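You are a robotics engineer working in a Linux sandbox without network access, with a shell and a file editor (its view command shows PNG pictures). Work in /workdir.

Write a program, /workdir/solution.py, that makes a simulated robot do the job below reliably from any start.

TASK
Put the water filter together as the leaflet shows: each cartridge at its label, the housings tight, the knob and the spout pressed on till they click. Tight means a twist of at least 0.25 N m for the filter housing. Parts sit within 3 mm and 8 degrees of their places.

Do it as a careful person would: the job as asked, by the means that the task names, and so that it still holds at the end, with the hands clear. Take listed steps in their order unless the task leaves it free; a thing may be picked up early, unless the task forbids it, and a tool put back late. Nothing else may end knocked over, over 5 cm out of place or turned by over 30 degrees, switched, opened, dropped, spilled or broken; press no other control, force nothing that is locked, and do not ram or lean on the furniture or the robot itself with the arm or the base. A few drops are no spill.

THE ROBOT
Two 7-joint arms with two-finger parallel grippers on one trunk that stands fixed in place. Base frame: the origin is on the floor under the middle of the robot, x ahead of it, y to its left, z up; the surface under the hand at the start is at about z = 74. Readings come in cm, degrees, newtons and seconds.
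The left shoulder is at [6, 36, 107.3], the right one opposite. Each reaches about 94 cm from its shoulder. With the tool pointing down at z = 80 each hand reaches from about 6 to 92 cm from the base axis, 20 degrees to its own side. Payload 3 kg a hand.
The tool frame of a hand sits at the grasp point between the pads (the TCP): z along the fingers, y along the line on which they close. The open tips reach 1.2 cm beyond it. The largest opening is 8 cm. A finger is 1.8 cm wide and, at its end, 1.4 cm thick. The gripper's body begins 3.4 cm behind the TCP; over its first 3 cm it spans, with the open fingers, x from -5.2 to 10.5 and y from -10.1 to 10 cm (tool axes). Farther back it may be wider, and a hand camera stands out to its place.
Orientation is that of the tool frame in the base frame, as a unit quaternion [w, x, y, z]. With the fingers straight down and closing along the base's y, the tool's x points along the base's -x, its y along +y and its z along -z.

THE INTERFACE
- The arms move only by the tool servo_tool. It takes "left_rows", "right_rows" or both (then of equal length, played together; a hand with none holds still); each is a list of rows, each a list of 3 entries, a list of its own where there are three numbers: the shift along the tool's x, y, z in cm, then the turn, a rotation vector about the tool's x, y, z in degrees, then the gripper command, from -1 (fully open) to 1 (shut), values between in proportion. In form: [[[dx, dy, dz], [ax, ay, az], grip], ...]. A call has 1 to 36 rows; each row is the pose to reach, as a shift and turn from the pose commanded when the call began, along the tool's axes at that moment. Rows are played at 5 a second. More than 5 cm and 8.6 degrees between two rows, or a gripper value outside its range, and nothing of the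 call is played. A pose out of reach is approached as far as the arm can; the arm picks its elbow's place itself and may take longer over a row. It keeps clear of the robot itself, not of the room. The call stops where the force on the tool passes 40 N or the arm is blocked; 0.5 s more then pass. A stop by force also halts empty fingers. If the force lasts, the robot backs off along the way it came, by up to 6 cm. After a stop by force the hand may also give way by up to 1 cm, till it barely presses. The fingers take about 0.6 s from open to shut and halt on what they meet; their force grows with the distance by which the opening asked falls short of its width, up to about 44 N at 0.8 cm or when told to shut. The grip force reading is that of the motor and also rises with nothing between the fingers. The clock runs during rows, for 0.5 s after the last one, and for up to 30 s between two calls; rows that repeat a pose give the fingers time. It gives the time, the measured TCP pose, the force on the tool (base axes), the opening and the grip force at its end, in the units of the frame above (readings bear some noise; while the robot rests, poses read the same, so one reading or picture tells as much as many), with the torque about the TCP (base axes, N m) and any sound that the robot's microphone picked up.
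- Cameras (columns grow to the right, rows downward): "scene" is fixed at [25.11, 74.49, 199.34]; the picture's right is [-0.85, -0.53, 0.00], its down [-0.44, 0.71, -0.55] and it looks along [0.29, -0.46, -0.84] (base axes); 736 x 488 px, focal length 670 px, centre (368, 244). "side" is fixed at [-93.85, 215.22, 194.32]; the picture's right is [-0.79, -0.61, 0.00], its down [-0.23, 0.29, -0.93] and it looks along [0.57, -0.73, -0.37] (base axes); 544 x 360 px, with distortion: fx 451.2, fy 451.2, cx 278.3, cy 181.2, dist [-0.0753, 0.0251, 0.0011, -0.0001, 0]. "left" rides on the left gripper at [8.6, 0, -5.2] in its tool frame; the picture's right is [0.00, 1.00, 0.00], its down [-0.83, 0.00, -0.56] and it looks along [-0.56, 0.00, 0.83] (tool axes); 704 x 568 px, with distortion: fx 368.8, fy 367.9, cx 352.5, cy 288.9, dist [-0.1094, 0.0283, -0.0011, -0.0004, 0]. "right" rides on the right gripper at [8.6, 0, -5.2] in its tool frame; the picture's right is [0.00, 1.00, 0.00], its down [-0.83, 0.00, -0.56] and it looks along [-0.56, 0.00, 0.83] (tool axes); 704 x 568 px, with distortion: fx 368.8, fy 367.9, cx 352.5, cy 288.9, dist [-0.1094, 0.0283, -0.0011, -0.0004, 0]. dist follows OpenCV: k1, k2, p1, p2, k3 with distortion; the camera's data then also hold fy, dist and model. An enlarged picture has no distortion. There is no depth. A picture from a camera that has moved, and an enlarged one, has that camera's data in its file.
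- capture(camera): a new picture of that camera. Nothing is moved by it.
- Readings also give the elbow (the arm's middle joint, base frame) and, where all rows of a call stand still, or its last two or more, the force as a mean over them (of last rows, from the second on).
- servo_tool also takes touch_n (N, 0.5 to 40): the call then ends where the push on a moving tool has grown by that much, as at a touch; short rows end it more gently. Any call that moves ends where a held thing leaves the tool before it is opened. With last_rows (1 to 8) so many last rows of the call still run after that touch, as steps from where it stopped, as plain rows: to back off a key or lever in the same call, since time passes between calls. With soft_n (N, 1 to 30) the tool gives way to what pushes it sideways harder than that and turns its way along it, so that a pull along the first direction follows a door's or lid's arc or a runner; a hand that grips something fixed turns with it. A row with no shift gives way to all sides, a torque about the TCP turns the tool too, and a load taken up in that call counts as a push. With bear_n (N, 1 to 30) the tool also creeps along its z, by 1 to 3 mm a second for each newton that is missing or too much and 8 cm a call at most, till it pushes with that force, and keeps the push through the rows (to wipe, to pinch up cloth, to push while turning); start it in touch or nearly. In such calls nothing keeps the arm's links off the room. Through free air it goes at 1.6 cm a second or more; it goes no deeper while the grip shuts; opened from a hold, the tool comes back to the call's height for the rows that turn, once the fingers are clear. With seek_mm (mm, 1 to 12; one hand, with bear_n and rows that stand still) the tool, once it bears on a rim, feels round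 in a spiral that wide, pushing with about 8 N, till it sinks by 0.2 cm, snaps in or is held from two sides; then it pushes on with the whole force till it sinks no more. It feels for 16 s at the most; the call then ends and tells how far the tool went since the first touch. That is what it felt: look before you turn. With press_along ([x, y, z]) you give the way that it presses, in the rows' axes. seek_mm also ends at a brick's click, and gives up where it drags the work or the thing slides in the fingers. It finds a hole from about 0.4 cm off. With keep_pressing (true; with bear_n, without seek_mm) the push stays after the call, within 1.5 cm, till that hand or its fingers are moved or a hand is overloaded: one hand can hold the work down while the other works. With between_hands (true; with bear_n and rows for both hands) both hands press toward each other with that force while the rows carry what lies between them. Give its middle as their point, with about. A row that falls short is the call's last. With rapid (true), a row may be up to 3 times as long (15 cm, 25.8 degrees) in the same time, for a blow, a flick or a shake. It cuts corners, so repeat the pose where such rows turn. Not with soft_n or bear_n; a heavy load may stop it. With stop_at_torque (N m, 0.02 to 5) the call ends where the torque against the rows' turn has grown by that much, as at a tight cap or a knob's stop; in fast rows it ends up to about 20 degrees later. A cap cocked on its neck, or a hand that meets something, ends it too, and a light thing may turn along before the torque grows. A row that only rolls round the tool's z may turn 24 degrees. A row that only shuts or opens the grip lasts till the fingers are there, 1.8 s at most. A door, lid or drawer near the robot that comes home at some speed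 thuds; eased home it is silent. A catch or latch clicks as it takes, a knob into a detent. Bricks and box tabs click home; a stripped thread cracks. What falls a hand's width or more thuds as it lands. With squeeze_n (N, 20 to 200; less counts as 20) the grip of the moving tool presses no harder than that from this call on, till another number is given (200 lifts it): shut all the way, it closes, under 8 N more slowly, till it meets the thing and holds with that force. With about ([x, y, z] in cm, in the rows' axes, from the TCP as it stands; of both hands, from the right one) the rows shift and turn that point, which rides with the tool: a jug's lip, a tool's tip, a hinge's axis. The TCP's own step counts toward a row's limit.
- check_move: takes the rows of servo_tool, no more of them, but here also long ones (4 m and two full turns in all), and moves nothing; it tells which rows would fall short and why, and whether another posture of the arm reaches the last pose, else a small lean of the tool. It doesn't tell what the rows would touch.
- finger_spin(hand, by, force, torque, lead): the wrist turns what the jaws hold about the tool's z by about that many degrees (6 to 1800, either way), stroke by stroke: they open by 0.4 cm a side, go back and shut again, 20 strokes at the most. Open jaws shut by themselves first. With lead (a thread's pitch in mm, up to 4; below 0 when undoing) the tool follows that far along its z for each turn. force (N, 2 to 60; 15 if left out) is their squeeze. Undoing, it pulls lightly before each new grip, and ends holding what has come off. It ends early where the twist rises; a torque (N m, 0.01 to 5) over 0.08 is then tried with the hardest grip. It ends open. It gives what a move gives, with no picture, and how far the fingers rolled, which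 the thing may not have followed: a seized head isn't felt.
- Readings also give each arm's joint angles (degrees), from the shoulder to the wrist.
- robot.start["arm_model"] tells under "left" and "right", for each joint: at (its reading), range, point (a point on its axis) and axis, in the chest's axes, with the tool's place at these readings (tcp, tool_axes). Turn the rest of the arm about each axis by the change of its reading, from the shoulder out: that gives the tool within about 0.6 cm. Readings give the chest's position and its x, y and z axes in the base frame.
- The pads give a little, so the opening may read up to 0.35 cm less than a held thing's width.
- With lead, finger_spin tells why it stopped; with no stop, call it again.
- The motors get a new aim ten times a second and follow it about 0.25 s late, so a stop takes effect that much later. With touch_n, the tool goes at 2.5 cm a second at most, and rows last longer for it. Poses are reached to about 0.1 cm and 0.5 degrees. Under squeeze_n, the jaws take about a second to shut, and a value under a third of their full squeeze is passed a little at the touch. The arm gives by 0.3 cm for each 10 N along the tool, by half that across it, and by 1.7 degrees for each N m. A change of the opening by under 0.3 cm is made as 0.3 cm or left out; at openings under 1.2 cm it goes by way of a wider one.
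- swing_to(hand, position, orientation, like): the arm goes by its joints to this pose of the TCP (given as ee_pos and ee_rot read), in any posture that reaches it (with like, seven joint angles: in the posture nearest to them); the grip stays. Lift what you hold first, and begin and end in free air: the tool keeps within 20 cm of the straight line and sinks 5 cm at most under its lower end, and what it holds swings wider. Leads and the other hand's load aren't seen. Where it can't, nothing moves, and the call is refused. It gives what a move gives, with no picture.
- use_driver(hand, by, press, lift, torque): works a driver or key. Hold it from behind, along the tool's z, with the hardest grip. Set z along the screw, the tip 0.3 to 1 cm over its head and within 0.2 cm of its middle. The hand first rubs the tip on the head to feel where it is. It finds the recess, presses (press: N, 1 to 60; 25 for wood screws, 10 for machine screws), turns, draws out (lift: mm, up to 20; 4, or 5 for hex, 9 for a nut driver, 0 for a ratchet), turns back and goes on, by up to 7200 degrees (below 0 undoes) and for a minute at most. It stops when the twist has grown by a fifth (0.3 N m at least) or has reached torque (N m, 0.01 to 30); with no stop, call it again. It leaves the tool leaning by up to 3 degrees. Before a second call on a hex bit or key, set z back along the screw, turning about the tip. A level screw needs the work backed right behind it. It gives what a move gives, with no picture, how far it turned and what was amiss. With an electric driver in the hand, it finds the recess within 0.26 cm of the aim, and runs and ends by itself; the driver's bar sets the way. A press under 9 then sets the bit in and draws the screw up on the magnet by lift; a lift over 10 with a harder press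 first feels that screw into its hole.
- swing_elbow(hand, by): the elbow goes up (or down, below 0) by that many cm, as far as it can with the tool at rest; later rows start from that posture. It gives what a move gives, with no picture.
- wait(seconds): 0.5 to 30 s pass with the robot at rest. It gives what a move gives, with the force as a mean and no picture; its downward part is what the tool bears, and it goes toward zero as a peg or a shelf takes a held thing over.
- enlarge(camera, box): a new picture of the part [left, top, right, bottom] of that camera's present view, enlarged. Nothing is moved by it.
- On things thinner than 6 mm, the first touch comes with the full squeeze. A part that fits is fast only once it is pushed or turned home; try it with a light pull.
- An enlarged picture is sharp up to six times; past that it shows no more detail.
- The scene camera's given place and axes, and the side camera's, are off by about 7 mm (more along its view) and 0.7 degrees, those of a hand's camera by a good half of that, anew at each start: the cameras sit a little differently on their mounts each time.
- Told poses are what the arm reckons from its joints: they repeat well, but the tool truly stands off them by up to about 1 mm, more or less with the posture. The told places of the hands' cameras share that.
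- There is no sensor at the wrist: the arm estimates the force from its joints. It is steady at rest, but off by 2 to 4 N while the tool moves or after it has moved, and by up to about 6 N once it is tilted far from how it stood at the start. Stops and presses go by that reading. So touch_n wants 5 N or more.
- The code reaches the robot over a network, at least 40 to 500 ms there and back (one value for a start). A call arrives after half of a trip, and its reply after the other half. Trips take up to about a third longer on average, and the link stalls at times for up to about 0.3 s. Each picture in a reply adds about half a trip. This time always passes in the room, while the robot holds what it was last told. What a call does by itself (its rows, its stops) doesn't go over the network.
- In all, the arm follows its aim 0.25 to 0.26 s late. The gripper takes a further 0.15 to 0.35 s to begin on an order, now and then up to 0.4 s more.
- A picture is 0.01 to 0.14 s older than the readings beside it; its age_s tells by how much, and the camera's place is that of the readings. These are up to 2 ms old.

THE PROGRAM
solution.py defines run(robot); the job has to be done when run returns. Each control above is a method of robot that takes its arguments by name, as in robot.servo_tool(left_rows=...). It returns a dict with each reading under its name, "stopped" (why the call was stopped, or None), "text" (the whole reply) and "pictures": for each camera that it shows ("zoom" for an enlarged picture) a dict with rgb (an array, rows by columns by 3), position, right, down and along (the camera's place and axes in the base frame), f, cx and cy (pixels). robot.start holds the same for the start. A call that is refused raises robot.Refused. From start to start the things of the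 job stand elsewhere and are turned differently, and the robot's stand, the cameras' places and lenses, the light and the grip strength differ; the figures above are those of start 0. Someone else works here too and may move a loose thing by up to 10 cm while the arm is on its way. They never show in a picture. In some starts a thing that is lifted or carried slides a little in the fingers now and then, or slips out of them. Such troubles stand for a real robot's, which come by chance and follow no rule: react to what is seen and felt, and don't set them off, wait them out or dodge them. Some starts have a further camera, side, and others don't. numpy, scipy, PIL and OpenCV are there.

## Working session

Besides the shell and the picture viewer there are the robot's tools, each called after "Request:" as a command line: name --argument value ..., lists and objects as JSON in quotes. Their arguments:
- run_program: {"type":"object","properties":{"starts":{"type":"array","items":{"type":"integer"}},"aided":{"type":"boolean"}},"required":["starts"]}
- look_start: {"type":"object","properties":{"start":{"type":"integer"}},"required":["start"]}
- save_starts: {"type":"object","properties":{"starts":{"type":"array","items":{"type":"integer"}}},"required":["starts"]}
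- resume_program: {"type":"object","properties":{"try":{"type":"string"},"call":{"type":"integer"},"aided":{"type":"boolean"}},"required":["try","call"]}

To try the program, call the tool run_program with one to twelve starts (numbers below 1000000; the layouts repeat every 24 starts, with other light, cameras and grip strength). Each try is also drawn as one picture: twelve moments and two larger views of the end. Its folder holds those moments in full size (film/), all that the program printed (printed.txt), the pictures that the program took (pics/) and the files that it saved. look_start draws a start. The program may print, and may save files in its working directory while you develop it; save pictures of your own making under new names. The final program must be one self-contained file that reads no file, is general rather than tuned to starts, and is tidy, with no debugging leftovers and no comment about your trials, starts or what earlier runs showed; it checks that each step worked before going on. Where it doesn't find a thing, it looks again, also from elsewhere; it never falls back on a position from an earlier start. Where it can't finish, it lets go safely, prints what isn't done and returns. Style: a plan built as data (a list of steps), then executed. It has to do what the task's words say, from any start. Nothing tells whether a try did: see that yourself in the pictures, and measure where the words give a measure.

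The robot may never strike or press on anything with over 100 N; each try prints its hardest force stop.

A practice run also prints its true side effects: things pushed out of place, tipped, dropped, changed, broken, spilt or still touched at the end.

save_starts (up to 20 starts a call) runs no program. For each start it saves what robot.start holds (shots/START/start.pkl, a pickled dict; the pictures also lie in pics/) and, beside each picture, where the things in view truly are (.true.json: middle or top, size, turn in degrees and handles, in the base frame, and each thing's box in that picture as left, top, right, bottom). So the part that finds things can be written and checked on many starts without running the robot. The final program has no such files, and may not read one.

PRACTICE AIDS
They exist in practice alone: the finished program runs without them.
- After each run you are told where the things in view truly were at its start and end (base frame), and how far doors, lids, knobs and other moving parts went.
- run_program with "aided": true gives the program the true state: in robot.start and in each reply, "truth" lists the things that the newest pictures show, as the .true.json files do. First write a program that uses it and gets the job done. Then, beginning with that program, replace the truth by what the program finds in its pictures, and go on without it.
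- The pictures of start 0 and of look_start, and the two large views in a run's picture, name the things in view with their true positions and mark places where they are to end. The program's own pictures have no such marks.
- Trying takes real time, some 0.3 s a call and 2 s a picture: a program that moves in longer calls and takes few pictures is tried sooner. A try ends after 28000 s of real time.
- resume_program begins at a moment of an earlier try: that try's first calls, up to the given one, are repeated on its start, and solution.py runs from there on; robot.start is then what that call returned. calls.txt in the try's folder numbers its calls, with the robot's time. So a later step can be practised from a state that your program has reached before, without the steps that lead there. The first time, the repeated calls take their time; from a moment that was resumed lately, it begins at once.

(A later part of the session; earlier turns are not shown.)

```bash
cd /workdir; cat src/00_head.py src/10_geometry.py src/20_arm.py
```

```text
"""Puts the three-stage water filter together as its leaflet shows.

The hand cameras are calibrated on the base's labels, the table is surveyed, and the steps of
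PLAN are carried out in order. Each part is found, stood upright if need be, fitted and looked
at again. Lengths are in cm, angles in degrees and forces in N, all in the robot's base frame.
"""
from contextlib import suppress
from copy import copy
from dataclasses import dataclass
from functools import cached_property
from itertools import groupby, islice, permutations, product
from typing import Callable, NamedTuple

import cv2
import numpy as np
from scipy.ndimage import gaussian_filter1d
from scipy.spatial.transform import Rotation


# ------------------------------------------------------------------------------------ geometry

X, Y, Z = np.eye(3)
DOWN = np.diag([-1.0, 1.0, -1.0])


class Setback(Exception):
    """A step did not go as planned; it may work after a new look."""


def length(v):
    return np.linalg.norm(v, axis=-1)


def unit(v):
    return v / np.maximum(length(v), 1e-9)[..., None]


def turn(vector):
    """The rotation matrix of a rotation vector."""
    return Rotation.from_rotvec(vector, degrees=True).as_matrix()


def turn_vector(matrix):
    return Rotation.from_matrix(matrix).as_rotvec(degrees=True)


def angle_between(a, b):
    return np.degrees(np.arctan2(length(np.cross(a, b)), np.sum(a * b, axis=-1)))


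def swing(a, b):
    """The shortest rotation that takes direction a to direction b."""
    return turn(unit(np.cross(a, b) + 1e-8 * X) * angle_between(a, b))


def heading(degrees):
    return np.array([np.cos(np.radians(degrees)), np.sin(np.radians(degrees)), 0.0])


def bearing(v):
    return np.degrees(np.arctan2(v[..., 1], v[..., 0]))


def wrap(degrees, middle=0.0):
    return (degrees - middle + 180) % 360 - 180 + middle


def lattice(*axes):
    return np.array(list(product(*axes)), float)


class Pose(NamedTuple):
    """A place p and axes R (its columns); both may be stacks."""
    p: np.ndarray
    R: np.ndarray

    def place(self, local):
        return self.p + np.asarray(local, float) @ self.R.T

    def local(self, points):
        return (points - self.p) @ self.R

    def times(self, other):
        return Pose(self.place(other.p), self.R @ other.R)

    def inverse(self):
        return Pose(-self.p @ self.R, self.R.T)

    def shifted(self, shift):
        return Pose(self.p + shift, self.R)

    def item(self, index):
        return Pose(self.p[index], self.R[index])

    def nudged(self, change):
        """Shifted and turned along its own axes by six numbers."""
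        return self.times(Pose(change[:3], turn(change[3:6])))


def level(x, y, z, yaw=0.0):
    return Pose(np.array([x, y, z], float), turn(yaw * Z))


def stack(poses):
    return Pose(np.array([pose.p for pose in poses]), np.array([pose.R for pose in poses]))


class Cylinder(NamedTuple):
    centre: np.ndarray
    axis: np.ndarray
    radius: float
    half: float

    def moved(self, pose):
        return Cylinder(pose.place(self.centre), pose.R @ self.axis, self.radius, self.half)

    def distance(self, points):
        offset = points - self.centre
        along = offset @ self.axis
        side = np.sqrt(np.maximum((offset ** 2).sum(-1) - along ** 2, 0)) - self.radius
        end = np.abs(along) - self.half
        return np.hypot(np.maximum(side, 0), np.maximum(end, 0)) + np.minimum(np.maximum(side, end), 0)


class Box(NamedTuple):
    pose: Pose
    half: tuple

    def moved(self, pose):
        return Box(pose.times(self.pose), self.half)

    def distance(self, points):
        out = np.abs(self.pose.local(points)) - self.half
        return length(np.maximum(out, 0)) + np.minimum(out.max(-1), 0)


def block(low, high):
    low, high = np.array(low, float), np.array(high, float)
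    return Box(level(*(low + high) / 2), (high - low) / 2)


def post(foot, radius, height):
    return Cylinder(np.array(foot, float) + height / 2 * Z, Z, radius, height / 2)


def rod(start, end, radius):
    return Cylinder((start + end) / 2, unit(end - start), radius, length(end - start) / 2)


# ---------------------------------------------------------------------------------------- arms

FULL_OPENING = 8.0
TIP = 1.2
CAMERA_PLACE = np.array([8.6, 0.0, -5.2])
CAMERA_LEAN = 34.2
REST_POSTURE = [0, -47, 0, 158, 0, 69, 0]


def finger_balls(opening):
    """Both fingers as balls (x, y, z, radius) in the tool's axes; a radius includes its margin."""
    balls = []
    for z, x, side, share in product(np.linspace(TIP, -3.4, 7), (-0.9, 0, 0.9), (-1, 1), (0, 0.5, 1)):
        thickness = np.interp(-z, (0.9, 2.5), (1.5, 2.7))
        balls.append((x, side * (opening / 2 + share * thickness), z, 0.08 if z > -1 else 0.25))
    return np.array(balls)


def body_balls():
    """The gripper's body, its camera and the wrist's last link."""
    across = np.linspace(-9.5, 9.5, 13)
    return np.vstack([
        lattice((-1.3, 0, 1.3), across, (-4.2,), (1.3,)),
        lattice((-1.2, 1.2), across * 0.93, (-6.2, -9.2), (2.1,)),
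        lattice((-4.6,), (-1.2, 0, 1.2), (-4.7, -6.2, -7.6), (1.3,)),
        lattice((8.7, 10.1), (-0.7, 0.7), (-6.0, -7.4), (1.6,)),
        [(7, 0, -7.8, 1.6), (5, 0, -8.8, 1.6)],
        lattice((0,), (-6.5, 6.5), (-12.5,), (4.2,)),
        lattice((0,), (0,), (-13, -17, -21, -25), (5.5,)),
    ])


BODY_BALLS = body_balls()


def twist_of(R):
    """The tool's turn about the vertical, counted from fingers down with the camera behind."""
    quaternion = Rotation.from_matrix(R @ DOWN).as_quat()
    return np.degrees(2 * np.arctan2(quaternion[..., 2], quaternion[..., 3]))


def tool_axes(twist, pitch=0.0):
    """Fingers down, turned by twist, their tips swung away from the camera's side by pitch."""
    return turn(twist * Z) @ turn(-pitch * Y) @ DOWN


def viewpoint(target, distance, twist, slant):
    """The tool's pose from which its camera sees target, slanted from the vertical along twist."""
    R = tool_axes(twist, slant - CAMERA_LEAN)
    return Pose(target - R @ (CAMERA_PLACE + distance * turn(-CAMERA_LEAN * Y) @ Z), R)


class Chain:
    """An arm's kinematics, for many poses at once. The left arm mirrors the right one."""

    def __init__(self, start, name):
        self.side = 1 if name == "left" else -1
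        model = start["arm_model"][name]
        chest = Pose(np.array(start["chest position"]), np.array(start["chest axes"]).T)
        self.at = np.array(model["at"])
        self.low, self.high = np.array(model["range"]).T
        self.points = chest.place(model["point"])
        self.axes = unit(np.array(model["axis"]) @ chest.R.T)
        self.tool = chest.times(Pose(np.array(model["tcp"]), np.array(model["tool_axes"]).T))

    def forward(self, angles):
        """The joints' places and axes and the tool's pose."""
        R, shift = np.tile(np.eye(3), (len(angles), 1, 1)), np.zeros((len(angles), 3))
        points, axes = [], []
        for point, axis, change in zip(self.points, self.axes, (angles - self.at).T):
            points.append(R @ point + shift)
            axes.append(R @ axis)
            R = R @ turn(np.outer(change, axis))
            shift = points[-1] - R @ point
        return np.stack(points, 1), np.stack(axes, 1), Pose(R @ self.tool.p + shift, R @ self.tool.R)

    def twist(self, pose):
        """The pose's twist, on the side of the full turn that the last joint can reach."""
        return wrap(twist_of(pose.R), bearing(pose.p - self.points[0]) - 45 * self.side)

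    def solve(self, poses):
        """For a stack of poses: the joints' places and axes, elbow up, and the room left in the joints."""
        facing = bearing(poses.p - self.points[0])
        angles = np.tile([0.0, 25, 0, 110, 0, 45, 0], (len(facing), 1))
        angles[:, 0], angles[:, 6] = -self.side * facing, self.side * (self.twist(poses) - facing)
        weights = np.array([1, 1, 0.15, 1, 1, 1, 1])
        for _ in range(16):
            points, axes, tool = self.forward(angles)
            error = np.hstack([(poses.p - tool.p) / 30, np.radians(turn_vector(poses.R @ tool.R.transpose(0, 2, 1)))])
            columns = np.concatenate([np.cross(axes, tool.p[:, None] - points) / 30, axes], 2) * weights[:, None]
            normal = columns.transpose(0, 2, 1) @ columns + 1e-3 * np.eye(6)
            change = np.degrees((columns @ np.linalg.solve(normal, error[..., None]))[..., 0]) * weights
            change *= np.minimum(1, 25 / (np.abs(change).max(1, keepdims=True) + 1e-9))
            angles = np.clip(angles + change, self.low, self.high)
        room = np.minimum(angles - self.low, self.high - angles)
        room[:, 3], room[:, 5] = angles[:, 3] - 38, angles[:, 5] + 5
        return points, axes, np.where(length(error) < 0.01, room.min(1), -1.0)


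def link_balls(points, axes):
    """Forearm and wrist as balls in the base frame: their centres (poses x balls x 3) and radii."""
    elbow, wrist, across = points[:, 3], points[:, 5], axes[:, 5]
    centres = [wrist + share * (elbow - wrist) for share in (0, 0.2, 0.4, 0.6, 0.8, 1)]
    centres += [wrist + side * 6.5 * across + share * (elbow - wrist) for side in (-1, 1) for share in (0, 0.2)]
    return np.stack(centres, 1), np.array([6.5, 6.5, 7, 7.5, 8.5, 11.5, 6, 5.5, 6, 5.5])


def clearances(centres, radii, solids):
    """The gap between each set of balls and each solid (sets x solids), counted up to a few cm."""
    middle = centres.mean(1)
    extent = (length(centres - middle[:, None]) + radii).max(1)
    gaps = np.full((len(centres), len(solids)), 5.0)
    for k, solid in enumerate(solids):
        near = solid.distance(middle) < extent + 3
        if near.any():
            gaps[near, k] = (solid.distance(centres[near]) - radii).min(1)
    return gaps


def carried(poses, balls):
    """Balls that ride with the tool, at each of its poses."""
    return poses.p[:, None] + balls[:, :3] @ poses.R.transpose(0, 2, 1), balls[:, 3]


def way_up(R):
    """The way up that keeps a thing midway between the fingers."""
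    return unit(Z - R[..., 2:, 1] * R[..., 1])


class Arm:
    """One arm: its readings, its moves and its camera."""

    def __init__(self, robot, name):
        self.robot, self.name = robot, name
        self.chain = Chain(robot.start, name)
        self.side = self.chain.side
        self.reply = robot.start
        self.opening = FULL_OPENING
        self.held = self.source = None
        self.mount = np.zeros(6)
        self.white = None

    def read(self, what):
        return self.reply[f"{self.name}_{what}"]

    @property
    def pose(self):
        w, x, y, z = self.read("ee_rot")
        return Pose(np.array(self.read("ee_pos")), Rotation.from_quat([x, y, z, w]).as_matrix())

    @property
    def width(self):
        return self.read("gripper_width")

    @property
    def lost_hold(self):
        return "left the tool" in (self.reply["stopped"] or "")

    def rows(self, poses):
        here, grip = self.pose, float(np.clip(1 - self.opening / 4, -1, 1))
        return {f"{self.name}_rows": [[here.local(pose.p).tolist(), turn_vector(here.R.T @ pose.R).tolist(), grip]
                                      for pose in poses]}

    def play(self, poses, **options):
        """Plays poses as rows; tells whether the last one was reached without a stop."""
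        for _ in range(len(poses) // 36 + 6):
            self.reply = self.robot.servo_tool(**self.rows(poses[:36]), **options)
            if self.lost_hold and self.held and self.held.shape is SEAL:
                # So light a hold may be told as lost when it is not; a picture decides that later.
                poses = poses[length(stack(poses[:36]).p - self.pose.p).argmin():]
            elif self.reply["stopped"] or "out of reach" in self.reply["text"]:
                break
            elif not (poses := poses[36:]):
                return True
        return False

    def between(self, start, goal, step, sweep):
        """Poses from start to goal; twist and lean change evenly, the way the wrist can go."""
        twists = [self.chain.twist(pose) for pose in (start, goal)]
        if length(turn_vector(start.R.T @ goal.R)) < 20:
            twists[1] = wrap(twists[1], twists[0])
        leans = [turn_vector(pose.R @ tool_axes(twist).T) for pose, twist in zip((start, goal), twists)]
        turning = np.hypot(twists[1] - twists[0], 1.2 * length(leans[1] - leans[0]))
        count = int(np.ceil(max(length(goal.p - start.p) / step, turning / sweep, 1)))
        return [Pose(start.p + share * (goal.p - start.p),
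                     turn(leans[0] + share * (leans[1] - leans[0])) @ tool_axes(np.interp(share, (0, 1), twists)))
                for share in np.arange(1, count + 1) / count]

    def along(self, way, step, sweep):
        return [pose for start, goal in zip(way, way[1:]) for pose in self.between(start, goal, step, sweep)]

    def line(self, goal, step=2.0, **options):
        return self.play(self.between(self.pose, goal, step, 6) + [goal], **options)

    def settle(self, goal):
        """Takes out what is left between the tool and its goal."""
        for _ in range(3):
            if length(self.pose.p - goal.p) > 0.055 or length(turn_vector(goal.R.T @ self.pose.R)) > 0.4:
                self.line(goal)

    def grip(self, opening, **options):
        self.opening = opening
        self.play([self.pose], **options)

    def look(self):
        height, width = self.robot.start["pictures"][self.name]["rgb"].shape[:2]
        return View(self.robot.enlarge(camera=self.name, box=[0, 0, width, height])["pictures"]["zoom"], self)

    def pause(self, seconds=0.5):
        self.reply = self.robot.wait(seconds=seconds)

    def reaches(self, way):
        """Asks the robot whether it can follow these poses from where it stands."""
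        poses = self.along([self.pose] + way, 25, 30)
        return len(poses) <= 36 and "hand would fall short" not in self.robot.check_move(**self.rows(poses))["text"]

    def gaps(self, poses, solids, opening):
        """For a stack of poses: the gaps of the fingers and of the rest, and the joints' room."""
        points, axes, room = self.chain.solve(poses)
        fingers = clearances(*carried(poses, finger_balls(opening)), solids)
        rest = np.minimum(clearances(*carried(poses, BODY_BALLS), solids), clearances(*link_balls(points, axes), solids))
        return fingers, rest, room

    def strain(self, poses, solids, opening, rises=(0,)):
        """How awkward each of a stack of poses is, and the way up from it; infinite for what can't be done."""
        cost = (angle_between(poses.R[:, :, 2], -Z) / 45) ** 2
        for rise in rises:
            live = np.flatnonzero(cost < np.inf)
            if len(live):
                some = Pose(poses.p[live] + rise * way_up(poses.R[live]), poses.R[live])
                fingers, rest, room = self.gaps(some, solids, opening)
                tight = 2 * ramp(fingers, 0.7, 0) ** 2 + 3 * ramp(rest, 2.5, 0) ** 2
                cost[live] += np.where((np.minimum(fingers, rest).min(1) < 0) | (room < 4), np.inf,
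                                       (tight.sum(1) + 4 * ramp(room, 30, 4) ** 2) / len(rises))
        return cost

    def route(self, start, goal, solids):
        """The lowest free way up, across and down, if need be by way of a place nearer the robot."""
        def slack(poses):
            poses = stack(poses)
            fingers, rest, room = self.gaps(poses, solids, max(self.width, self.opening))
            load = clearances(*carried(poses, self.held.balls), solids) if self.held else fingers
            return np.where(room < 0, -9, np.minimum(np.minimum(fingers, load) - 1.2, rest - 0.7).min(1))

        allowed = np.minimum(slack([start, goal]) - 0.25, 0)
        if allowed[1] < -8:
            return None
        floor = min(start.p[2], goal.p[2])
        for least, detour, rise in product((0, max(allowed.min(), -0.9)), (None, 0.75, 0.55), (0, 3, 6, 10, 14, 19, 25, 32)):
            over = [Pose(np.append(pose.p[:2], max(pose.p[2], floor + rise)), pose.R) for pose in (start, goal)]
            middle = []
            if detour:
                hub = (over[0].p + over[1].p) / 2 * (1, 0.7, 1)
                hub[0] = max(detour * hub[0], 42)
                middle = [Pose(hub, start.R), Pose(hub, goal.R)]
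            legs = [[start, over[0]], [over[0], *middle, over[1]], [over[1], goal]]
            limits = (allowed[0] if allowed[0] > -8 else -99, least, allowed[1])
            if all(slack(self.along(legs[k], 2.0, 8)).min() >= limits[k] for k in (1, 0, 2)):
                return [over[0], *middle, over[1], goal]
        return None

    def travel(self, goal, solids, step=4.0):
        """Goes to goal through free air."""
        way = self.route(self.pose, goal, solids)
        if way is None or not self.reaches(way):
            raise Setback(f"the {self.name} hand has no free way to {goal.p.round()}")
        poses = self.along([self.pose] + way, step, 7.5)
        while poses:
            fingers = stack([self.pose] + poses).R[:, :, 2]
            count = np.searchsorted(np.cumsum(angle_between(fingers[:-1], fingers[1:])), 24)
            piece, poses = poses[:count], poses[count:]
            if not self.play(piece + piece[-1:]):
                raise Setback(f"the {self.name} hand was stopped on its way: {self.reply['stopped']}")
            self.raise_elbow()

    def raise_elbow(self):
        """Brings the elbow back up where a change of lean has swung it aside."""
        if length(self.read("elbow") - self.chain.solve(stack([self.pose]))[0][0, 3]) > 4:
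            self.reply = self.robot.swing_elbow(hand=self.name, by=10)

    def unwind(self):
        """Rolls the tool about its own z till its last joint is back in the middle of its turn."""
        change = self.side * self.read("joint angles")[6]
        rolls = np.linspace(0, change, int(abs(change) / 15) + 2)
        self.play([self.pose.nudged(np.array([0, 0, 0, 0, 0, roll])) for roll in [*rolls[1:], change]])
        self.raise_elbow()

    def park(self, solids):
        place = Pose(np.array([36.0, self.side * 38, 108]), DOWN)
        if length(self.pose.p - place.p) > 1:
            self.opening = FULL_OPENING
            self.travel(place, solids)
            if np.abs(np.subtract(self.read("joint angles"), REST_POSTURE)).max() > 40:
                self.reply = self.robot.swing_to(hand=self.name, position=place.p.tolist(), orientation=[0, 0, 1, 0], like=REST_POSTURE)
```

```bash
cd /workdir; cat src/30_vision.py src/40_shapes.py
```

```text
# -------------------------------------------------------------------------------------- vision

TO_TONES = np.float32([[1, 0, 0], [-1, -1, 1], [0, 1, 0]])
FIXED = 1e-3
MOUNT_SPREAD = (0.3, 0.3, 0.6, 0.3, 0.3, 0.3)


BLUE, GREEN, YELLOW, RED, BLACK, WHITE, GLASS, PALE, WOOD, PINE, TINTED, NOT_PINE = range(12)


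def ramp(value, zero, one):
    return np.clip((value - zero) / (one - zero), 0, 1)


def colour_shares(tones):
    """How far tones are each of the colours above, from 0 to 1."""
    red, blue, light = np.moveaxis(tones, -1, 0)
    wood = ramp(red - blue, 0.25, 0.55)
    is_blue = ramp(blue - red, 0.05, 0.35) * ramp(blue, -0.05, 0.1)
    green = ramp(-red, 0.12, 0.3) * ramp(-blue, 0.05, 0.2)
    yellow = ramp(-blue - 1.5 * red, 0.15, 0.4) * ramp(-blue, 0.45, 0.65)
    pale = (1 - wood) * (1 - is_blue) * (1 - green)
    white = pale * ramp(red - blue, 0.35, 0.2) * ramp(light, -1.1, -0.6)
    glass = ramp(red - blue, 0.55, 0.35) * (1 - green) * ramp(-light, 0.2, 0.5)
    pine = wood * ramp(-red - blue, 0.01, 0.08) * ramp(red / (0.01 + abs(blue)), 0.9, 0.75) * (1 - yellow)
    is_red = ramp(red + blue, 0.17, 0.35) * ramp(red, 0.3, 0.5)
    return is_blue, green, yellow, is_red, pale * ramp(-light, 1.0, 1.4), white, glass, pale, wood, pine, 1 - white, 1 - pine


class View:
    """One undistorted picture of a hand's camera.

    Its tones are log red over green, log blue over green and log green, against the white of
    the camera's first picture.
    """

    def __init__(self, picture, arm):
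        left, _, right = np.linalg.svd(np.array([picture["right"], picture["down"], picture["along"]]).T)
        self.told, self.arm, self.tool = Pose(np.array(picture["position"]), left @ right), arm, arm.pose
        self.focal, self.middle = picture["f"], np.array([picture["cx"], picture["cy"]]) - 0.5
        self.rgb = cv2.GaussianBlur(picture["rgb"].astype(np.float32), (0, 0), 0.6) + 5
        self.size = np.array(self.rgb.shape[1::-1])
        self.update()
        if arm.white is None:
            logs = np.log(self.rgb).reshape(-1, 3)
            arm.white = np.median(logs[np.argsort(logs[:, 2])[int(0.96 * len(logs)):int(0.99 * len(logs))]], 0)
        self.open = np.ones(self.rgb.shape[:2], np.uint8)
        fingers = finger_balls(arm.width)[:, :3] * (1.25, 1, 1)
        for side, (low, high) in product((-1, 1), ((-1.2, 2), (-4, -1))):
            piece = fingers[(side * fingers[:, 1] > 0) & (low < fingers[:, 2]) & (fingers[:, 2] < high)]
            self.cover(arm.pose.place(piece), 0.2)
        self.cover(arm.pose.place(lattice((-2, 2.2), (-10, 10), (-3.4,))), 0.1)

    def update(self):
        self.pose = self.told.nudged(self.arm.mount)

    def project(self, points):
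        local = self.pose.local(points)
        return local[..., :2] * (self.focal / np.maximum(local[..., 2:], 0.5)) + self.middle

    def cover(self, points, margin):
        """Sets aside the pixels in and round the outline of these points."""
        if len(points):
            hull = cv2.convexHull(np.clip(self.project(points), -2e4, 2e4).astype(np.int32))
            scale = self.focal / length(points - self.pose.p).mean()
            cv2.fillConvexPoly(self.open, hull, 0)
            cv2.polylines(self.open, [hull], True, 0, max(1, int(2 * margin * scale)))

    def without(self, bodies):
        """The same picture with these sets of points set aside."""
        view = copy(self)
        view.shares, view.open = self.shares, self.open.copy()
        for points in bodies:
            if (self.pose.local(points)[:, 2] > 1).all():
                view.cover(points, 0.15)
        return view

    def shows(self, pixels):
        index = np.clip(pixels + 0.5, 0, self.size - 1).astype(int)
        return (np.abs(pixels - self.size / 2) < self.size / 2 - 4).all(-1) & (self.open[index[..., 1], index[..., 0]] > 0)

    def colours(self, pixels):
        flat = pixels.reshape(-1, 2).astype(np.float32)
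        grid = np.resize(flat, (len(flat) // 512 + 1, 512, 2))
        colours = cv2.remap(self.rgb, grid, None, cv2.INTER_LINEAR, borderMode=cv2.BORDER_REPLICATE)
        return colours.reshape(-1, 3)[:len(flat)].reshape(*pixels.shape[:-1], 3)

    def tones(self, points):
        """The tones at these points, and which of them are in sight."""
        pixels = self.project(points)
        return (np.log(self.colours(pixels)) - self.arm.white) @ TO_TONES, self.shows(pixels)

    @cached_property
    def shares(self):
        tones = (np.log(self.rgb) - self.arm.white) @ TO_TONES
        return np.stack([(255 * share).astype(np.uint8) for share in colour_shares(tones)], -1)

    def shades(self, points, colours):
        """How far these points show the colours asked for, and which of them are in sight."""
        pixels = self.project(points)
        index = np.clip(pixels + 0.5, 0, self.size - 1).astype(int)
        return self.shares[index[..., 1], index[..., 0], colours] / 255, self.shows(pixels)

    def edges(self, points, tangents, reach):
        """The nearest strong edge across each outline point, averaged along its tangent's length.

        Gives its offset in cm, the direction of that offset, and its strength (0 for none).
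        """
        sight = points - self.pose.p
        across = unit(np.cross(sight, tangents))
        pixels = self.project(points)
        scale = self.project(points + 0.01 * across) - pixels
        run = self.project(points + tangents) - pixels
        normal = unit(np.stack([-run[:, 1], run[:, 0]], 1))
        scale = (scale * normal).sum(1) / 0.01
        span = max(reach * np.abs(scale).mean(), 1.5)
        blur = max(span / 5, 0.7, self.focal / 900)
        steps = np.arange(-24, 25) * (span + 2 * blur) / 24
        line = pixels[:, None] + normal[:, None] * steps[:, None]
        colours = self.colours(line + np.linspace(-1, 1, 5)[:, None, None, None] * run[:, None]).mean(0)
        tones = colours / colours.mean(1, keepdims=True) @ TO_TONES * (1, 1, 0.45)
        pitch = steps[1] - steps[0]
        slope = length(gaussian_filter1d(tones, blur / pitch, axis=1, order=1, mode="nearest")) * blur / pitch * 2.5
        peaks = (slope[:, 1:-1] > slope[:, :-2]) & (slope[:, 1:-1] >= slope[:, 2:]) & (np.abs(steps[1:-1]) <= span)
        best = (slope[:, 1:-1] * peaks * np.exp(-0.5 * (steps[1:-1] / span) ** 2)).argmax(1) + 1
        before, top, after = (slope[np.arange(len(best)), best + k] for k in (-1, 0, 1))
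        offset = steps[best] + pitch * np.clip(0.5 * (before - after) / np.minimum(before - 2 * top + after, -1e-9), -1, 1)
        return offset / scale, across, top * peaks.any(1)


def unhidden(points, eye, solids):
    """Which points have a free line of sight to the eye."""
    ray = points[:, None] + unit(eye - points)[:, None] * np.geomspace(0.3, 16, 16)[:, None]
    free = np.ones(len(points), bool)
    for solid in solids:
        if len(points) and solid.distance(ray[0, 8]) < 22:
            free &= solid.distance(ray).min(1) > 0
    return free


def fit_outline(pose, outline, views, spread, reaches, solids=(), axes=None, calibrate=False):
    """Moves a pose till the outline lies on the pictures' edges.

    outline(eye) gives points and tangents in the pose's axes; spread tells how far the pose may
    be off along and about them, or other axes. With calibrate, the camera's mount is corrected
    as well. Gives the pose and the share of the outline in sight that lies on edges.
    """
    hub = Pose(pose.p, pose.R if axes is None else axes)
    inner = hub.inverse().times(pose)
    spread = np.concatenate([spread, MOUNT_SPREAD if calibrate else []])
    change, share = np.zeros(len(spread)), 0.0
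    if calibrate:
        change[6:] = views[0].arm.mount
    for reach in reaches:
        now, rows, offsets, weights, noises = hub.nudged(change).times(inner), [], [], [], []
        for view in views:
            points, tangents = outline(now.local(view.pose.p))
            points, tangents = now.place(points), tangents @ now.R.T
            keep = view.shows(view.project(points)) & unhidden(points, view.pose.p, solids)
            if keep.sum() < 4:
                continue
            points = points[keep]
            offset, across, strength = view.edges(points, tangents[keep], reach)
            row = [across @ hub.R, np.radians(np.cross(points - now.p, across)) @ hub.R]
            if calibrate:
                row += [-across @ view.pose.R, -np.radians(np.cross(points - view.pose.p, across)) @ view.pose.R]
            rows.append(np.hstack(row))
            offsets.append(offset)
            weights.append(ramp(strength, 0.03, 0.15))
            noises.append(np.hypot(max(reach / 4, 0.03), 0.4 * length(points - view.pose.p) / view.focal))
        if not rows:
            return now, 0.0
        rows, offsets, weights, noises = (np.concatenate(each) for each in (rows, offsets, weights, noises))
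        step = np.zeros(len(spread))
        for _ in range(6):
            misfit = (offsets - rows @ step) / noises
            trust = weights / (1 + misfit ** 2) ** 1.5 / noises ** 2 / 3
            step = np.linalg.solve(rows.T @ (rows * trust[:, None]) + np.diag(spread ** -2.0),
                                   rows.T @ (trust * offsets) - change / spread ** 2)
        change += step
        share = (weights * (np.abs(misfit) < 2)).sum() / (len(weights) + 8)
        if calibrate:
            views[0].arm.mount = change[6:].copy()
            for view in views:
                view.update()
    return hub.nudged(change).times(inner), share


def centre_camera(arm, views):
    """Shifts the camera's mount sideways till the two pads show where they are."""
    points, tangents = join([segment((0.9, y, -0.3), (0.9, y, 0.8), 6) for y in np.array([-1, 1]) * (arm.width / 2 + 0.95)])
    for reach in (0.35, 0.2):
        shifts = []
        for view in views:
            offset, across, _ = view.edges(view.tool.place(points), tangents @ view.tool.R.T, reach)
            shifts.append((offset / (across @ view.pose.R[:, 0])).reshape(2, -1))
        arm.mount[0] -= np.median(np.hstack(shifts), 1).mean()
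        for view in views:
            view.update()


def join(pieces):
    return tuple(np.concatenate(each) for each in zip(*pieces))


def segment(start, end, count):
    start, end = np.array(start, float), np.array(end, float)
    return start + np.outer((np.arange(count) + 0.5) / count, end - start), np.tile((end - start) / count, (count, 1))


def spokes(count):
    angles = np.arange(count) * 2 * np.pi / count
    return np.stack([np.cos(angles), np.sin(angles), 0 * angles], 1)


def rim(eye, centre, radius, half=0, count=32):
    """A level circle: all of it, its half that faces the eye (1) or the other half (-1)."""
    out = spokes(count)
    points = centre + radius * out
    keep = half * (out * unit(eye - points)).sum(1) >= 0
    return points[keep], 0.08 * radius * np.cross(Z, out)[keep]


def flanks(eye, centre, radius, low, high, count):
    """The two straight edges of an upright cylinder's outline."""
    toward = (eye - centre) * (1, 1, 0)
    if length(toward) < radius + 1.5:
        return np.zeros((0, 3)), np.zeros((0, 3))
    apart = np.degrees(np.arccos(radius / length(toward)))
    feet = [centre + radius * heading(bearing(toward) + side * apart) for side in (-1, 1)]
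    return join([segment(foot + low * Z, foot + high * Z, count) for foot in feet])


class Skin(NamedTuple):
    """Points on and round a thing, with the way each faces, the colour it shows and its weight."""
    points: np.ndarray
    normals: np.ndarray
    colours: np.ndarray
    weights: np.ndarray


def patch(points, normals, colour, weight):
    points = np.array(points, float).reshape(-1, 3)
    return points, np.broadcast_to(normals, points.shape), np.full(len(points), colour), np.full(len(points), weight / len(points))


def band(radius, heights, colour, weight):
    return patch([radius * spokes(12) + z * Z for z in heights], np.tile(spokes(12), (len(heights), 1)), colour, weight)


def face(z, radii, colour, weight):
    return patch([radius * spokes(12) + z * Z for radius in radii], np.sign(z) * Z, colour, weight)


def skin_of(*patches):
    return Skin(*join(patches))


def likeness(poses, skin, views):
    """For a stack of poses: the share of the skin that shows its colours, and in how many views it is seen."""
    axes = poses.R.transpose(0, 2, 1)
    points, normals = poses.p[:, None] + skin.points @ axes, skin.normals @ axes
    total, looks = np.zeros((2, len(points)))
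    for view in views:
        facing = np.maximum((normals @ unit(view.pose.p - poses.p)[..., None])[..., 0], 0) * skin.weights
        facing /= facing.sum(1, keepdims=True) + 1e-9
        shares, seen = view.shades(points, skin.colours)
        total += (facing * seen * shares).sum(1)
        looks += (facing * seen).sum(1)
    return total / (looks + 0.15), looks


def climb(pose, rate, spread, rounds=9):
    """The pose near this one that rate(poses) puts highest, by ever narrower sampling; and its rating."""
    draws = np.random.default_rng(0).normal(size=(rounds, 60, 6)) * spread
    for narrowing, changes in zip(np.geomspace(1, 0.15, rounds), draws):
        changes = narrowing * changes
        ratings = rate(Pose(pose.place(changes[:, :3]), pose.R @ turn(changes[:, 3:])))
        pose = pose.nudged(changes[np.argsort(ratings)[-7:]].mean(0))
    return pose, rate(stack([pose]))[0]


def spot(skin, views, places, yaws):
    """The level pose, near one of these places and yaws, at which a skin matches best; and its likeness."""
    def rate(poses):
        return likeness(poses, skin, views)[0]

    ratings = np.array([rate(Pose(places, turn(yaw * Z)[None])) for yaw in yaws])
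    spread = (1, 1, 0, 0, 0, 3 if len(yaws) > 1 else 0)
    return max((climb(level(*places[ratings[k].argmax()], yaws[k]), rate, spread) for k in np.argsort(ratings.max(1))[-3:]),
               key=lambda found: found[1])


# ---------------------------------------------------------------------------- what stands about

TABLE = 74.0
BOARD_TOP = TABLE + 1.2
PEG_SHOULDER = TABLE + 2.1
BASE_TOP = TABLE + 3.5

# The base's axes: x along it toward the spout's end, y away from the labels, z from its top.
NECKS = [np.array([x, 0.0, 0.0]) for x in (-12.0, -3.5, 5.0)]
LABELS = [neck - 4.7 * Y for neck in NECKS]
STEM = np.array([12.5, 3.6, 0.0])
SOCKET = np.array([12.5, -2.8, 0.0])
HOLDER = np.array([7.5, -2.2, 0.0])
SLOPE = np.array([0.0, 9.6, 26.5])


@dataclass(eq=False)
class Shape:
    """How a thing looks and what room it takes, in its own axes."""
    name: str
    skin: Skin
    outline: Callable
    solids: list


def frame(half_x, half_y, step=2.5):
    """Points along the sides of a level rectangle."""
    xs, ys = (np.linspace(-half, half, int(2 * half / step) + 2) for half in (half_x, half_y))
    return np.vstack([lattice(xs, (-half_y, half_y), (0,)), lattice((-half_x, half_x), ys[1:-1], (0,))])


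def rectangle(middle, half_x, half_y, step):
    corners = np.array([(-1, -1, 0), (1, -1, 0), (1, 1, 0), (-1, 1, 0)]) * (half_x, half_y, 0) + middle
    return join([segment(corners[k - 1], corners[k], round(2 * (half_y, half_x)[k % 2] / step) + 2) for k in range(4)])


def board(name, solids):
    skin = skin_of(patch([frame(11.2, 9.2), frame(11.2, 9.2) * 0.8], Z, PINE, 1), patch(frame(13, 11), Z, NOT_PINE, 0.6))
    return Shape(name, skin, lambda eye: rectangle(0, 12, 10, 1), [block((-12, -10, -1.2), (12, 10, 0)), *solids])


ROOM = Shape(
    "room",
    skin_of(*[patch(np.vstack([lattice(np.arange(-55, -3, 3), side * np.array([0.7, 2]), (0,)),
                               lattice(side * np.array([-0.7, -2]), np.r_[3:30:2, 92:115:2], (0,))]), Z, colour, 1)
              for side, colour in ((1, WOOD), (-1, PALE))]),
    lambda eye: join([segment(-55 * X, 0 * X, 40), segment(0 * Y, 118 * Y, 80)]),
    [block((-82, -9, -50), (9, 200, 0)), block((0.8, -9, -50), (50, 200, 200)), block((-150, -50, -50), (9, -0.8, 200))])

LEAFLET = Shape(
    "leaflet",
    skin_of(patch([x * X + 0.04 * SLOPE for x in np.linspace(-20.3, 20.3, 15)], Z, WHITE, 1),
            patch(lattice(np.linspace(-20, 20, 15), (-0.8, -2), (0,)), Z, WOOD, 0.7),
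            *[patch([side * x * X + share * SLOPE for side in (-1, 1) for share in np.arange(0.03, 0.4, 0.05)], Z, colour, 0.6)
              for x, colour in ((19, WHITE), (20.5, WHITE), (22, TINTED))]),
    lambda eye: join([segment(-21 * X, 21 * X, 40), *[segment(x * X, x * X + SLOPE, 20) for x in (-21, 21)]]),
    [block((-21, 0, 0), (21, length(SLOPE), 0)).moved(Pose(foot * Y, swing(Y, SLOPE * (1, side, 1))))
     for foot, side in ((0, 1), (2 * SLOPE[1], -1))] + [block((-21, 4.8, 0), (21, 14.4, 13))])

BASE = Shape(
    "base",
    skin_of(patch(frame(15.3, 5.9), Z, WHITE, 1), patch(frame(17, 7.5), Z, TINTED, 0.6),
            patch(lattice(np.linspace(-14, 9, 12), (-3.3,), (0,)), Z, WHITE, 0.3),
            patch([label + (x, y, 0) for label in LABELS for x in (-3.1, 0, 3.1) for y in (-0.6, 0.6)], Z, TINTED, 0.5),
            patch(frame(19, 10) - 3.5 * Z, Z, WOOD, 0.5)),
    lambda eye: join([rectangle(label, 3.5, 0.89, 0.55) for label in LABELS]),
    [block((-16, -6.5, -3.5), (16, 6.5, 0)), post(STEM, 0.4, 1.6), post(SOCKET, 1.08, 2.2),
     *[post(neck, radius, height) for neck in NECKS for radius, height in ((2.33, 1.3), (0.5, 2.8))]])

SEAL_BOARD = board("seal board", [post((x, -5, 0), *size) for x in (-8.5, 0, 8.5) for size in ((2.72, 0.9), (2.2, 1.25))])
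SPOUT_BOARD = board("spout board", [post(HOLDER, 1.1, 3.5)])
```

```bash
cd /workdir; cat src/50_parts.py src/60_scene.py
```

```text
# ----------------------------------------------------------------------------------- the parts
# A part's axes: z along its axis, toward the end that is up when it is fitted; from its middle.

def surface(cylinder):
    ring = cylinder.radius * spokes(12 if cylinder.radius > 1 else 4) @ swing(Z, cylinder.axis).T
    return np.vstack([cylinder.centre + along * cylinder.axis + ring
                      for along in np.linspace(-cylinder.half, cylinder.half, int(cylinder.half * 1.2) + 2)])


@dataclass(eq=False)
class Kind(Shape):
    """A kind of part."""
    radius: float
    half: float
    colour: int                 # what it is spotted by
    anchors: tuple = (0.0,)     # where along its axis that colour is
    hole: float = 0.0           # the radius of a ring's hole
    reversible: bool = False
    holds: tuple = (0.0,)       # where along its axis it may be gripped; the first is for fitting it
    slant: float = 0.0          # how far the fingers may lean from its axis for that
    squeeze: float = 25.0

    @cached_property
    def balls(self):
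        """Points on its surface, as balls of no size."""
        return np.pad(np.vstack([surface(solid) for solid in self.solids]), ((0, 0), (0, 1)))


def turned(walls, seams=(), holes=()):
    """The outline of a round part: its walls (radius, low, high), seams between colours, and holes in its ends."""
    def outline(eye):
        pieces = [flanks(eye, 0 * Z, radius, low, high, int(2 * (high - low)) + 1) for radius, low, high in walls]
        for radius, z in ((walls[0][0], walls[0][1]), (walls[-1][0], walls[-1][2])):
            pieces.append(rim(eye, z * Z, radius, -1 if z * (eye[2] - z) > 0 else 1))
        pieces += [rim(eye, z * Z, radius, 1) for radius, z in seams]
        pieces += [rim(eye, z * Z, radius, count=int(8 + 12 * radius)) for radius, z in holes
                   if np.sign(z) * unit(eye - z * Z)[2] > 0.3]
        return join(pieces)
    return outline


def cartridge(name, colour):
    return Kind(name, skin_of(band(1.85, (-3.7, -2, 0, 2, 3.7), colour, 1), face(4.75, (0.9, 1.6), WHITE, 0.5),
                              face(-4.75, (0.9, 1.6), WHITE, 0.5)),
                turned([(1.88, -4.75, -4.15), (1.85, -4.15, 4.15), (1.88, 4.15, 4.75)], [(1.87, -4.15), (1.87, 4.15)],
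                       [(0.55, -4.6), (0.55, 4.6)]),
                [post(-4.75 * Z, 1.9, 9.5)], 1.9, 4.75, colour, anchors=(-2.5, 0, 2.5), reversible=True,
                holds=(3.0, 0.0, -3.0), slant=30)


CARTRIDGES = [cartridge("sediment cartridge", YELLOW), cartridge("carbon cartridge", BLACK),
              cartridge("mineral cartridge", GREEN)]

HOUSING = Kind("housing",
               skin_of(band(2.8, (4.2, 5.3), BLUE, 1), face(5.65, (1, 2.5), BLUE, 1), face(-5.65, (2.3,), GLASS, 0.2),
                       band(2.6, (-5.2, -3.5, -1, 2), GLASS, 1.2)),
               turned([(2.79, -5.62, 4.0), (2.86, 4.0, 5.3), (2.77, 5.3, 5.6)], [(2.86, 4.0)]),
               [post(-5.62 * Z, 2.9, 11.24)], 2.9, 5.62, BLUE, anchors=(4.75,),
               holds=(4.6, 1.5, -1.5, -4.3), squeeze=35)

KNOB = Kind("knob", skin_of(band(1.35, (-0.8, 0, 0.8), BLUE, 1), face(1.1, (0.7, 1.25), BLUE, 0.7), face(-1.1, (0.8, 1.25), BLUE, 0.7)),
            turned([(1.365, -1.01, 1.0)]), [post(-1.1 * Z, 1.4, 2.2)], 1.4, 1.1, BLUE, holds=(0.9, 0.0), slant=30, squeeze=45)

COLLAR = Kind("collar",
              skin_of(*[face(z, radii, colour, weight) for z in (-0.7, 0.7)
                        for radii, colour, weight in (((1.3, 1.65), PALE, 1), ((0.75,), WOOD, 0.3), ((2.2,), WOOD, 0.7))]),
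              turned([(1.78, -0.68, 0.68)], holes=[(radius, z) for radius in (1.11, 1.8) for z in (-0.61, 0.61)]),
              [post(-0.7 * Z, 1.8, 1.4)], 1.8, 0.7, PALE, anchors=(0.7,), hole=1.15, reversible=True,
              holds=(0.9, 0.3), slant=30)

SEAL = Kind("seal", skin_of(face(0.2, (2.55, 2.75), RED, 1), face(-0.2, (2.55, 2.75), RED, 1)),
            turned([(2.9, -0.13, 0.13)]),
            [post(-0.2 * Z, 2.9, 0.4)], 2.9, 0.2, RED, anchors=(0.2,), hole=2.4, reversible=True,
            holds=(0.3, 0.7, 1.12), slant=20)
SEAL_WALL = 2.58

SPOUT_LINE = np.array([(0, 0, -8.1), *[(0, -3.6 * (1 - np.cos(a)), 3.9 + 3.6 * np.sin(a)) for a in np.linspace(0, np.pi, 9)],
                       (0, -7.2, 2.4)])
SPOUT_GRIP = np.array([0, -0.45, 5.6])


def spout_outline(eye):
    points, tangents = join([segment(start, end, int(2 * length(end - start))) for start, end in zip(SPOUT_LINE, SPOUT_LINE[1:])])
    across = unit(np.cross(eye - points, tangents))
    return join([(points + side * across, 0.7 * tangents) for side in (-0.6, 0.6)])


SPOUT = Kind("spout", None, spout_outline, [rod(start, end, 0.6) for start, end in zip(SPOUT_LINE, SPOUT_LINE[1:])], 0.6, 8.1, PALE,
             slant=20, squeeze=45)


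@dataclass(eq=False)
class Thing:
    shape: Shape
    pose: Pose

    def solids(self):
        return [solid.moved(self.pose) for solid in self.shape.solids]

    @property
    def balls(self):
        return np.pad(self.pose.place(self.shape.balls[:, :3]), ((0, 0), (0, 1)))

    @property
    def tilt(self):
        return angle_between(self.pose.R[:, 2], Z)


def seeds(kind, views, solids, low, high):
    """Places between two corners where the views agree on the kind's colour, the likeliest first."""
    heights = TABLE + (np.arange(0.4, 5.6, 0.55) if kind.hole else np.arange(1, 2 * kind.half + 5, 1.2))
    grid = np.stack(np.meshgrid(np.arange(low[0], high[0], 0.5), np.arange(low[1], high[1], 0.5), heights, indexing="ij"), -1)
    total, looks = np.zeros((2, *grid.shape[:3]), np.float32)
    for view in views:
        shares, seen = view.shades(grid.astype(np.float32), kind.colour)
        total += shares * seen
        looks += seen
    off = np.hypot(*np.mgrid[-4:4.1:0.5, -4:4.1:0.5])
    zones = [(off < 1.1, 1)]
    if kind.hole:
        zones = [((kind.hole < off) & (off < kind.radius), 1), (abs(off - kind.radius - 0.6) < 0.3, -0.7), (off < kind.hole - 0.4, -0.3)]
    votes = cv2.filter2D(total / (looks + 0.7), -1, sum(weight * zone / zone.sum() for zone, weight in zones))
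    points, votes = grid[votes > 0.15], votes[votes > 0.15]
    for solid in solids:
        if isinstance(solid, Box) or solid.radius > kind.hole:
            free = solid.distance(points) > -0.2
            points, votes = points[free], votes[free]
    while len(points):
        seed = points[votes.argmax()]
        yield seed
        apart = length((points - seed) * (1, 1, 0.6)) > 2.2
        points, votes = points[apart], votes[apart]


def rating(kind, views, solids):
    """Rates poses by their likeness, less for being sunk into things or afloat over them."""
    def rate(poses):
        gap = clearances(*carried(poses, kind.balls), solids).min(1, initial=5)
        return likeness(poses, kind.skin, views)[0] - 0.3 * np.maximum(-gap - 0.25, 0) - 0.15 * np.maximum(gap - 0.3, 0)
    return rate


def refit(kind, pose, views, solids):
    """The pose fitted to the part's edges, and the share of them found; less if it neither stands nor lies level."""
    tilting = min(12 / kind.half, 12)
    pose, share = fit_outline(pose, kind.outline, views, (0.6, 0.6, 0.6, tilting, tilting, FIXED), (0.5, 0.4, 0.3, 0.2, 0.15), solids)
    axis = pose.R[:, 2] * (-1 if kind.reversible and pose.R[2, 2] < 0 else 1)
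    flat = unit(axis * (1, 1, 0))
    standing = (np.eye(3) if axis[2] > 0 else DOWN, kind.half, (0.3, 0.3, FIXED, FIXED, FIXED, FIXED))
    lying = (np.stack([np.cross(Z, flat), Z, flat], 1), kind.radius - 0.05, (0.3, FIXED, 0.3, FIXED, tilting, FIXED))
    for (R, height, spread), floor in product((standing, lying), (TABLE, BOARD_TOP, PEG_SHOULDER, BASE_TOP)):
        if angle_between(axis, R[:, 2]) < 3 + 0.8 * tilting and abs(floor + height - pose.p[2]) < 0.4:
            rested = fit_outline(Pose(np.append(pose.p[:2], floor + height), R), kind.outline, views, spread, (0.3, 0.2, 0.15), solids)
            if rested[1] > share - 0.15:
                return rested
    return Pose(pose.p, swing(Z, axis)), share - 0.15


def hollow_end(pose, views, solids):
    """Which end of the knob shows its dark hole: 1 the upper, -1 the lower."""
    hollow = {}
    for end in (1, -1):
        contrasts = [(0.25, 0.05)]
        for view in views:
            points = pose.place(np.vstack([0.15 * spokes(6), 0.9 * spokes(12)]) + end * KNOB.half * Z)
            tones, seen = view.tones(points)
            facing = end * pose.R[:, 2] @ unit(view.pose.p - pose.p)
            if seen.all() and facing > 0.25 and unhidden(points, view.pose.p, solids).all():
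                contrasts.append((np.median(tones[6:, 2]) - tones[:6, 2].mean(), facing ** 2))
        values, weights = np.array(contrasts).T
        hollow[end] = np.average(values, weights=weights)
    return max(hollow, key=hollow.get)


def judged(kind, pose, views, solids):
    """The pose refitted, and its quality: over 1 for a part that is plainly there."""
    pose, share = refit(kind, pose, views, solids)
    if kind is KNOB and hollow_end(pose, views, solids) > 0:
        pose = Pose(pose.p, pose.R @ DOWN)
    return pose, share + rating(kind, views, solids)(stack([pose]))[0]


def search(kind, views, solids, low, high):
    """The pose and quality of the likeliest part of this kind between two corners."""
    axes = [Z] if kind.hole else [Z, -Z] + [heading(angle) for angle in range(0, 360, 15)]
    resting = np.array([swing(Z, axis) for axis in axes])
    tilting = min(30 / kind.half, 15)
    best = (None, 0.0)
    for seed in islice(seeds(kind, views, solids, low, high), 8):
        near = [solid for solid in solids if solid.distance(seed) < 2 * kind.half + 5]
        seeing = sorted((view for view in views if view.shows(view.project(seed))), key=lambda view: length(view.pose.p - seed))[:6]
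        rate = rating(kind, seeing, near)
        starts = [Pose(seed + rise * Z - anchor * R[:, 2], R) for rise in (-1, 0, 1) for anchor in kind.anchors for R in resting]
        ratings, tried = rate(stack(starts)), []
        for k in np.argsort(-ratings):
            if len(tried) < 4 and ratings[k] > 0.15 and all(angle_between(starts[k].R[:, 2], axis) > 35 for axis in tried):
                tried.append(starts[k].R[:, 2])
                pose, score = climb(starts[k], rate, (0.6, 0.6, 0.6, tilting, tilting, 0))
                if score > max(0.45, best[1] - 0.8):
                    best = max(best, judged(kind, pose, seeing, solids), key=lambda found: found[1])
        if best[1] > 1.45:
            break
    return best


# ----------------------------------------------------------------------------------- the scene

ON_LEVEL = (0.6, 0.6, FIXED, FIXED, FIXED, 3)
PLAIN = 1.15
STOCK = [HOUSING] * 3 + CARTRIDGES + [KNOB, SPOUT, COLLAR] + [SEAL] * 3


class Scene:
    """Where things are. The poses of fitted parts are in the base's axes."""

    def __init__(self):
        self.fixtures = {}
        self.loose = []
        self.fitted = []

    @property
    def base(self):
        return self.fixtures[BASE]

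    def parts(self, without=None):
        fitted = [Thing(part.shape, self.base.times(part.pose)) for part in self.fitted if part is not without]
        return fitted + [part for part in self.loose if part is not without]

    def solids(self, without=None):
        things = [Thing(shape, pose) for shape, pose in self.fixtures.items()] + self.parts(without)
        return [solid for thing in things for solid in thing.solids()]

    def masked(self, views, without=None):
        """The views with all other parts set aside."""
        bodies = [surface(part.solids()[-1]) for part in self.parts(without)]
        return [view.without(bodies) for view in views]

    def spot_base(self, views):
        pose, score = spot(BASE.skin, views, lattice(np.arange(48, 92, 1), np.arange(-28, 24, 1.5), (BASE_TOP,)), np.arange(-135, -44, 6))
        if score < 0.6:
            raise Setback("the base is not in sight")
        self.fixtures[BASE] = pose

    def track_base(self, views, solids):
        pose, share = fit_outline(self.base, BASE.outline, views, ON_LEVEL, (0.7, 0.5, 0.3, 0.2, 0.12, 0.1), solids)
        if share < 0.55:
            raise Setback("the base is not where it was")
        self.fixtures[BASE] = pose

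    def read_labels(self, views):
        """The cartridge that belongs on each neck, by its label's colour."""
        def share(kind, label):
            shares, seen = join([view.shades(self.base.place(label + frame(3.3, 0.7, 0.5)), kind.colour) for view in views])
            return shares[seen].mean()

        return max(permutations(CARTRIDGES), key=lambda kinds: sum(map(share, kinds, LABELS)))

    def find_fixtures(self, views):
        x, y, _ = self.base.p
        for shape, xs, ys, z, yaws in (
                (ROOM, np.arange(90, 130, 1), np.arange(-90, -40, 1), TABLE, [0]),
                (LEAFLET, np.arange(x + 5, x + 35, 1.5), np.arange(y - 20, y + 20, 2), TABLE, np.arange(-110, -69, 5)),
                (SEAL_BOARD, np.arange(48, 92, 2), np.arange(y + 15, y + 55, 2), BOARD_TOP, np.arange(-130, -49, 10)),
                (SPOUT_BOARD, np.arange(48, 92, 2), np.arange(y - 55, y - 15, 2), BOARD_TOP, np.arange(-130, -49, 10))):
            pose, score = spot(shape.skin, views, lattice(xs, ys, (z,)), yaws)
            if score < 0.6:
                raise Setback(f"the {shape.name} is not in sight")
            self.fixtures[shape] = pose

    def refit_fixtures(self, views):
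        for shape in (ROOM, LEAFLET, SEAL_BOARD, SPOUT_BOARD):
            self.fixtures[shape] = fit_outline(self.fixtures[shape], shape.outline, views, ON_LEVEL, (1, 0.7, 0.5, 0.3))[0]

    def find_parts(self, views):
        """Finds all parts that are not fitted."""
        self.loose, wanted = [], list(STOCK)
        for part in self.fitted:
            wanted.remove(part.shape)
        for kind in wanted:
            pose, quality = self.find(kind, self.masked(views), self.solids(), (30, self.fixtures[ROOM].p[1]), (self.fixtures[ROOM].p[0], 66))
            if quality > PLAIN - 0.15:
                self.loose.append(Thing(kind, pose))

    def find(self, kind, views, solids, low, high):
        if kind is not SPOUT:
            return search(kind, views, solids, low, high)
        board = self.fixtures[SPOUT_BOARD]
        return judged_spout(Pose(board.place(HOLDER + SPOUT.half * Z), board.R), views, solids)

    def track(self, part, views):
        """Finds a part again at or near its place."""
        views, solids = self.masked(views, part), self.solids(part)
        if part.shape is SPOUT:
            pose, quality = judged_spout(part.pose, views, solids)
        else:
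            pose, quality = max(judged(part.shape, part.pose, views, solids),
                                search(part.shape, views, solids, part.pose.p - 6, part.pose.p + 6), key=lambda found: found[1])
        if quality < PLAIN:
            raise Setback(f"the {part.shape.name} is not where it was")
        part.pose = pose

    def confirm(self, part, view):
        """Corrects a part's place by a picture from just above it."""
        kind, views, solids = part.shape, self.masked([view], part), self.solids(part)
        spread = (0.3, 0.3, FIXED, FIXED, FIXED, 4 if kind is SPOUT or 20 < part.tilt < 160 else FIXED)
        pose, share = fit_outline(part.pose, kind.outline, views, spread, (0.5, 0.35, 0.25, 0.15, 0.1), solids, axes=np.eye(3))
        if share < 0.3 or length(pose.p - part.pose.p) > 0.7:
            raise Setback(f"the {kind.name} is not where it was")
        part.pose = pose

    def see_held(self, arm, view):
        """Corrects how the held part sits between the fingers."""
        kind, start = arm.held.shape, arm.pose.times(arm.held.pose)
        pose, share = fit_outline(start, kind.outline, [view], (0.4, 0.03, 0.4, 4 if kind is SEAL else FIXED, 5, FIXED),
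                                  (0.6, 0.45, 0.3, 0.2, 0.12, 0.1), axes=arm.pose.R)
        if share < 0.3:
            arm.held = None if kind is SEAL else arm.held
            raise Setback(f"the {kind.name} is not seen in the fingers")
        arm.held.pose = arm.pose.inverse().times(pose)

    def check_seat(self, part, views):
        kind, seat = part.shape, self.base.times(part.pose)
        tilting = FIXED if kind is COLLAR else 5
        pose, share = fit_outline(seat, kind.outline, views, (0.3, 0.3, 0.4, tilting, tilting, 8 if kind is SPOUT else FIXED),
                                  (0.5, 0.4, 0.3, 0.2, 0.15, 0.1), self.solids())
        if share < 0.25 or length(pose.p - seat.p) > 0.3 or length(turn_vector(seat.R.T @ pose.R)) > 8:
            raise Setback(f"the {kind.name} does not sit at its place")


def at_rest(kind, pose):
    """The pose in which a part comes to rest on the table when it is let go of in this one."""
    axis = pose.R[:, 2]
    if abs(axis[2]) > 0.7:
        return Pose(np.append(pose.p[:2], TABLE + kind.half), swing(Z, np.sign(axis[2]) * Z))
    return Pose(np.append(pose.p[:2], TABLE + kind.radius), swing(Z, unit(axis * (1, 1, 0))))


def judged_spout(pose, views, solids):
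    pose, share = fit_outline(pose, SPOUT.outline, views, (0.4, 0.4, 0.2, 2, 2, 10), (0.6, 0.5, 0.4, 0.3, 0.2, 0.15), solids)
    return pose, 0.85 + share
```

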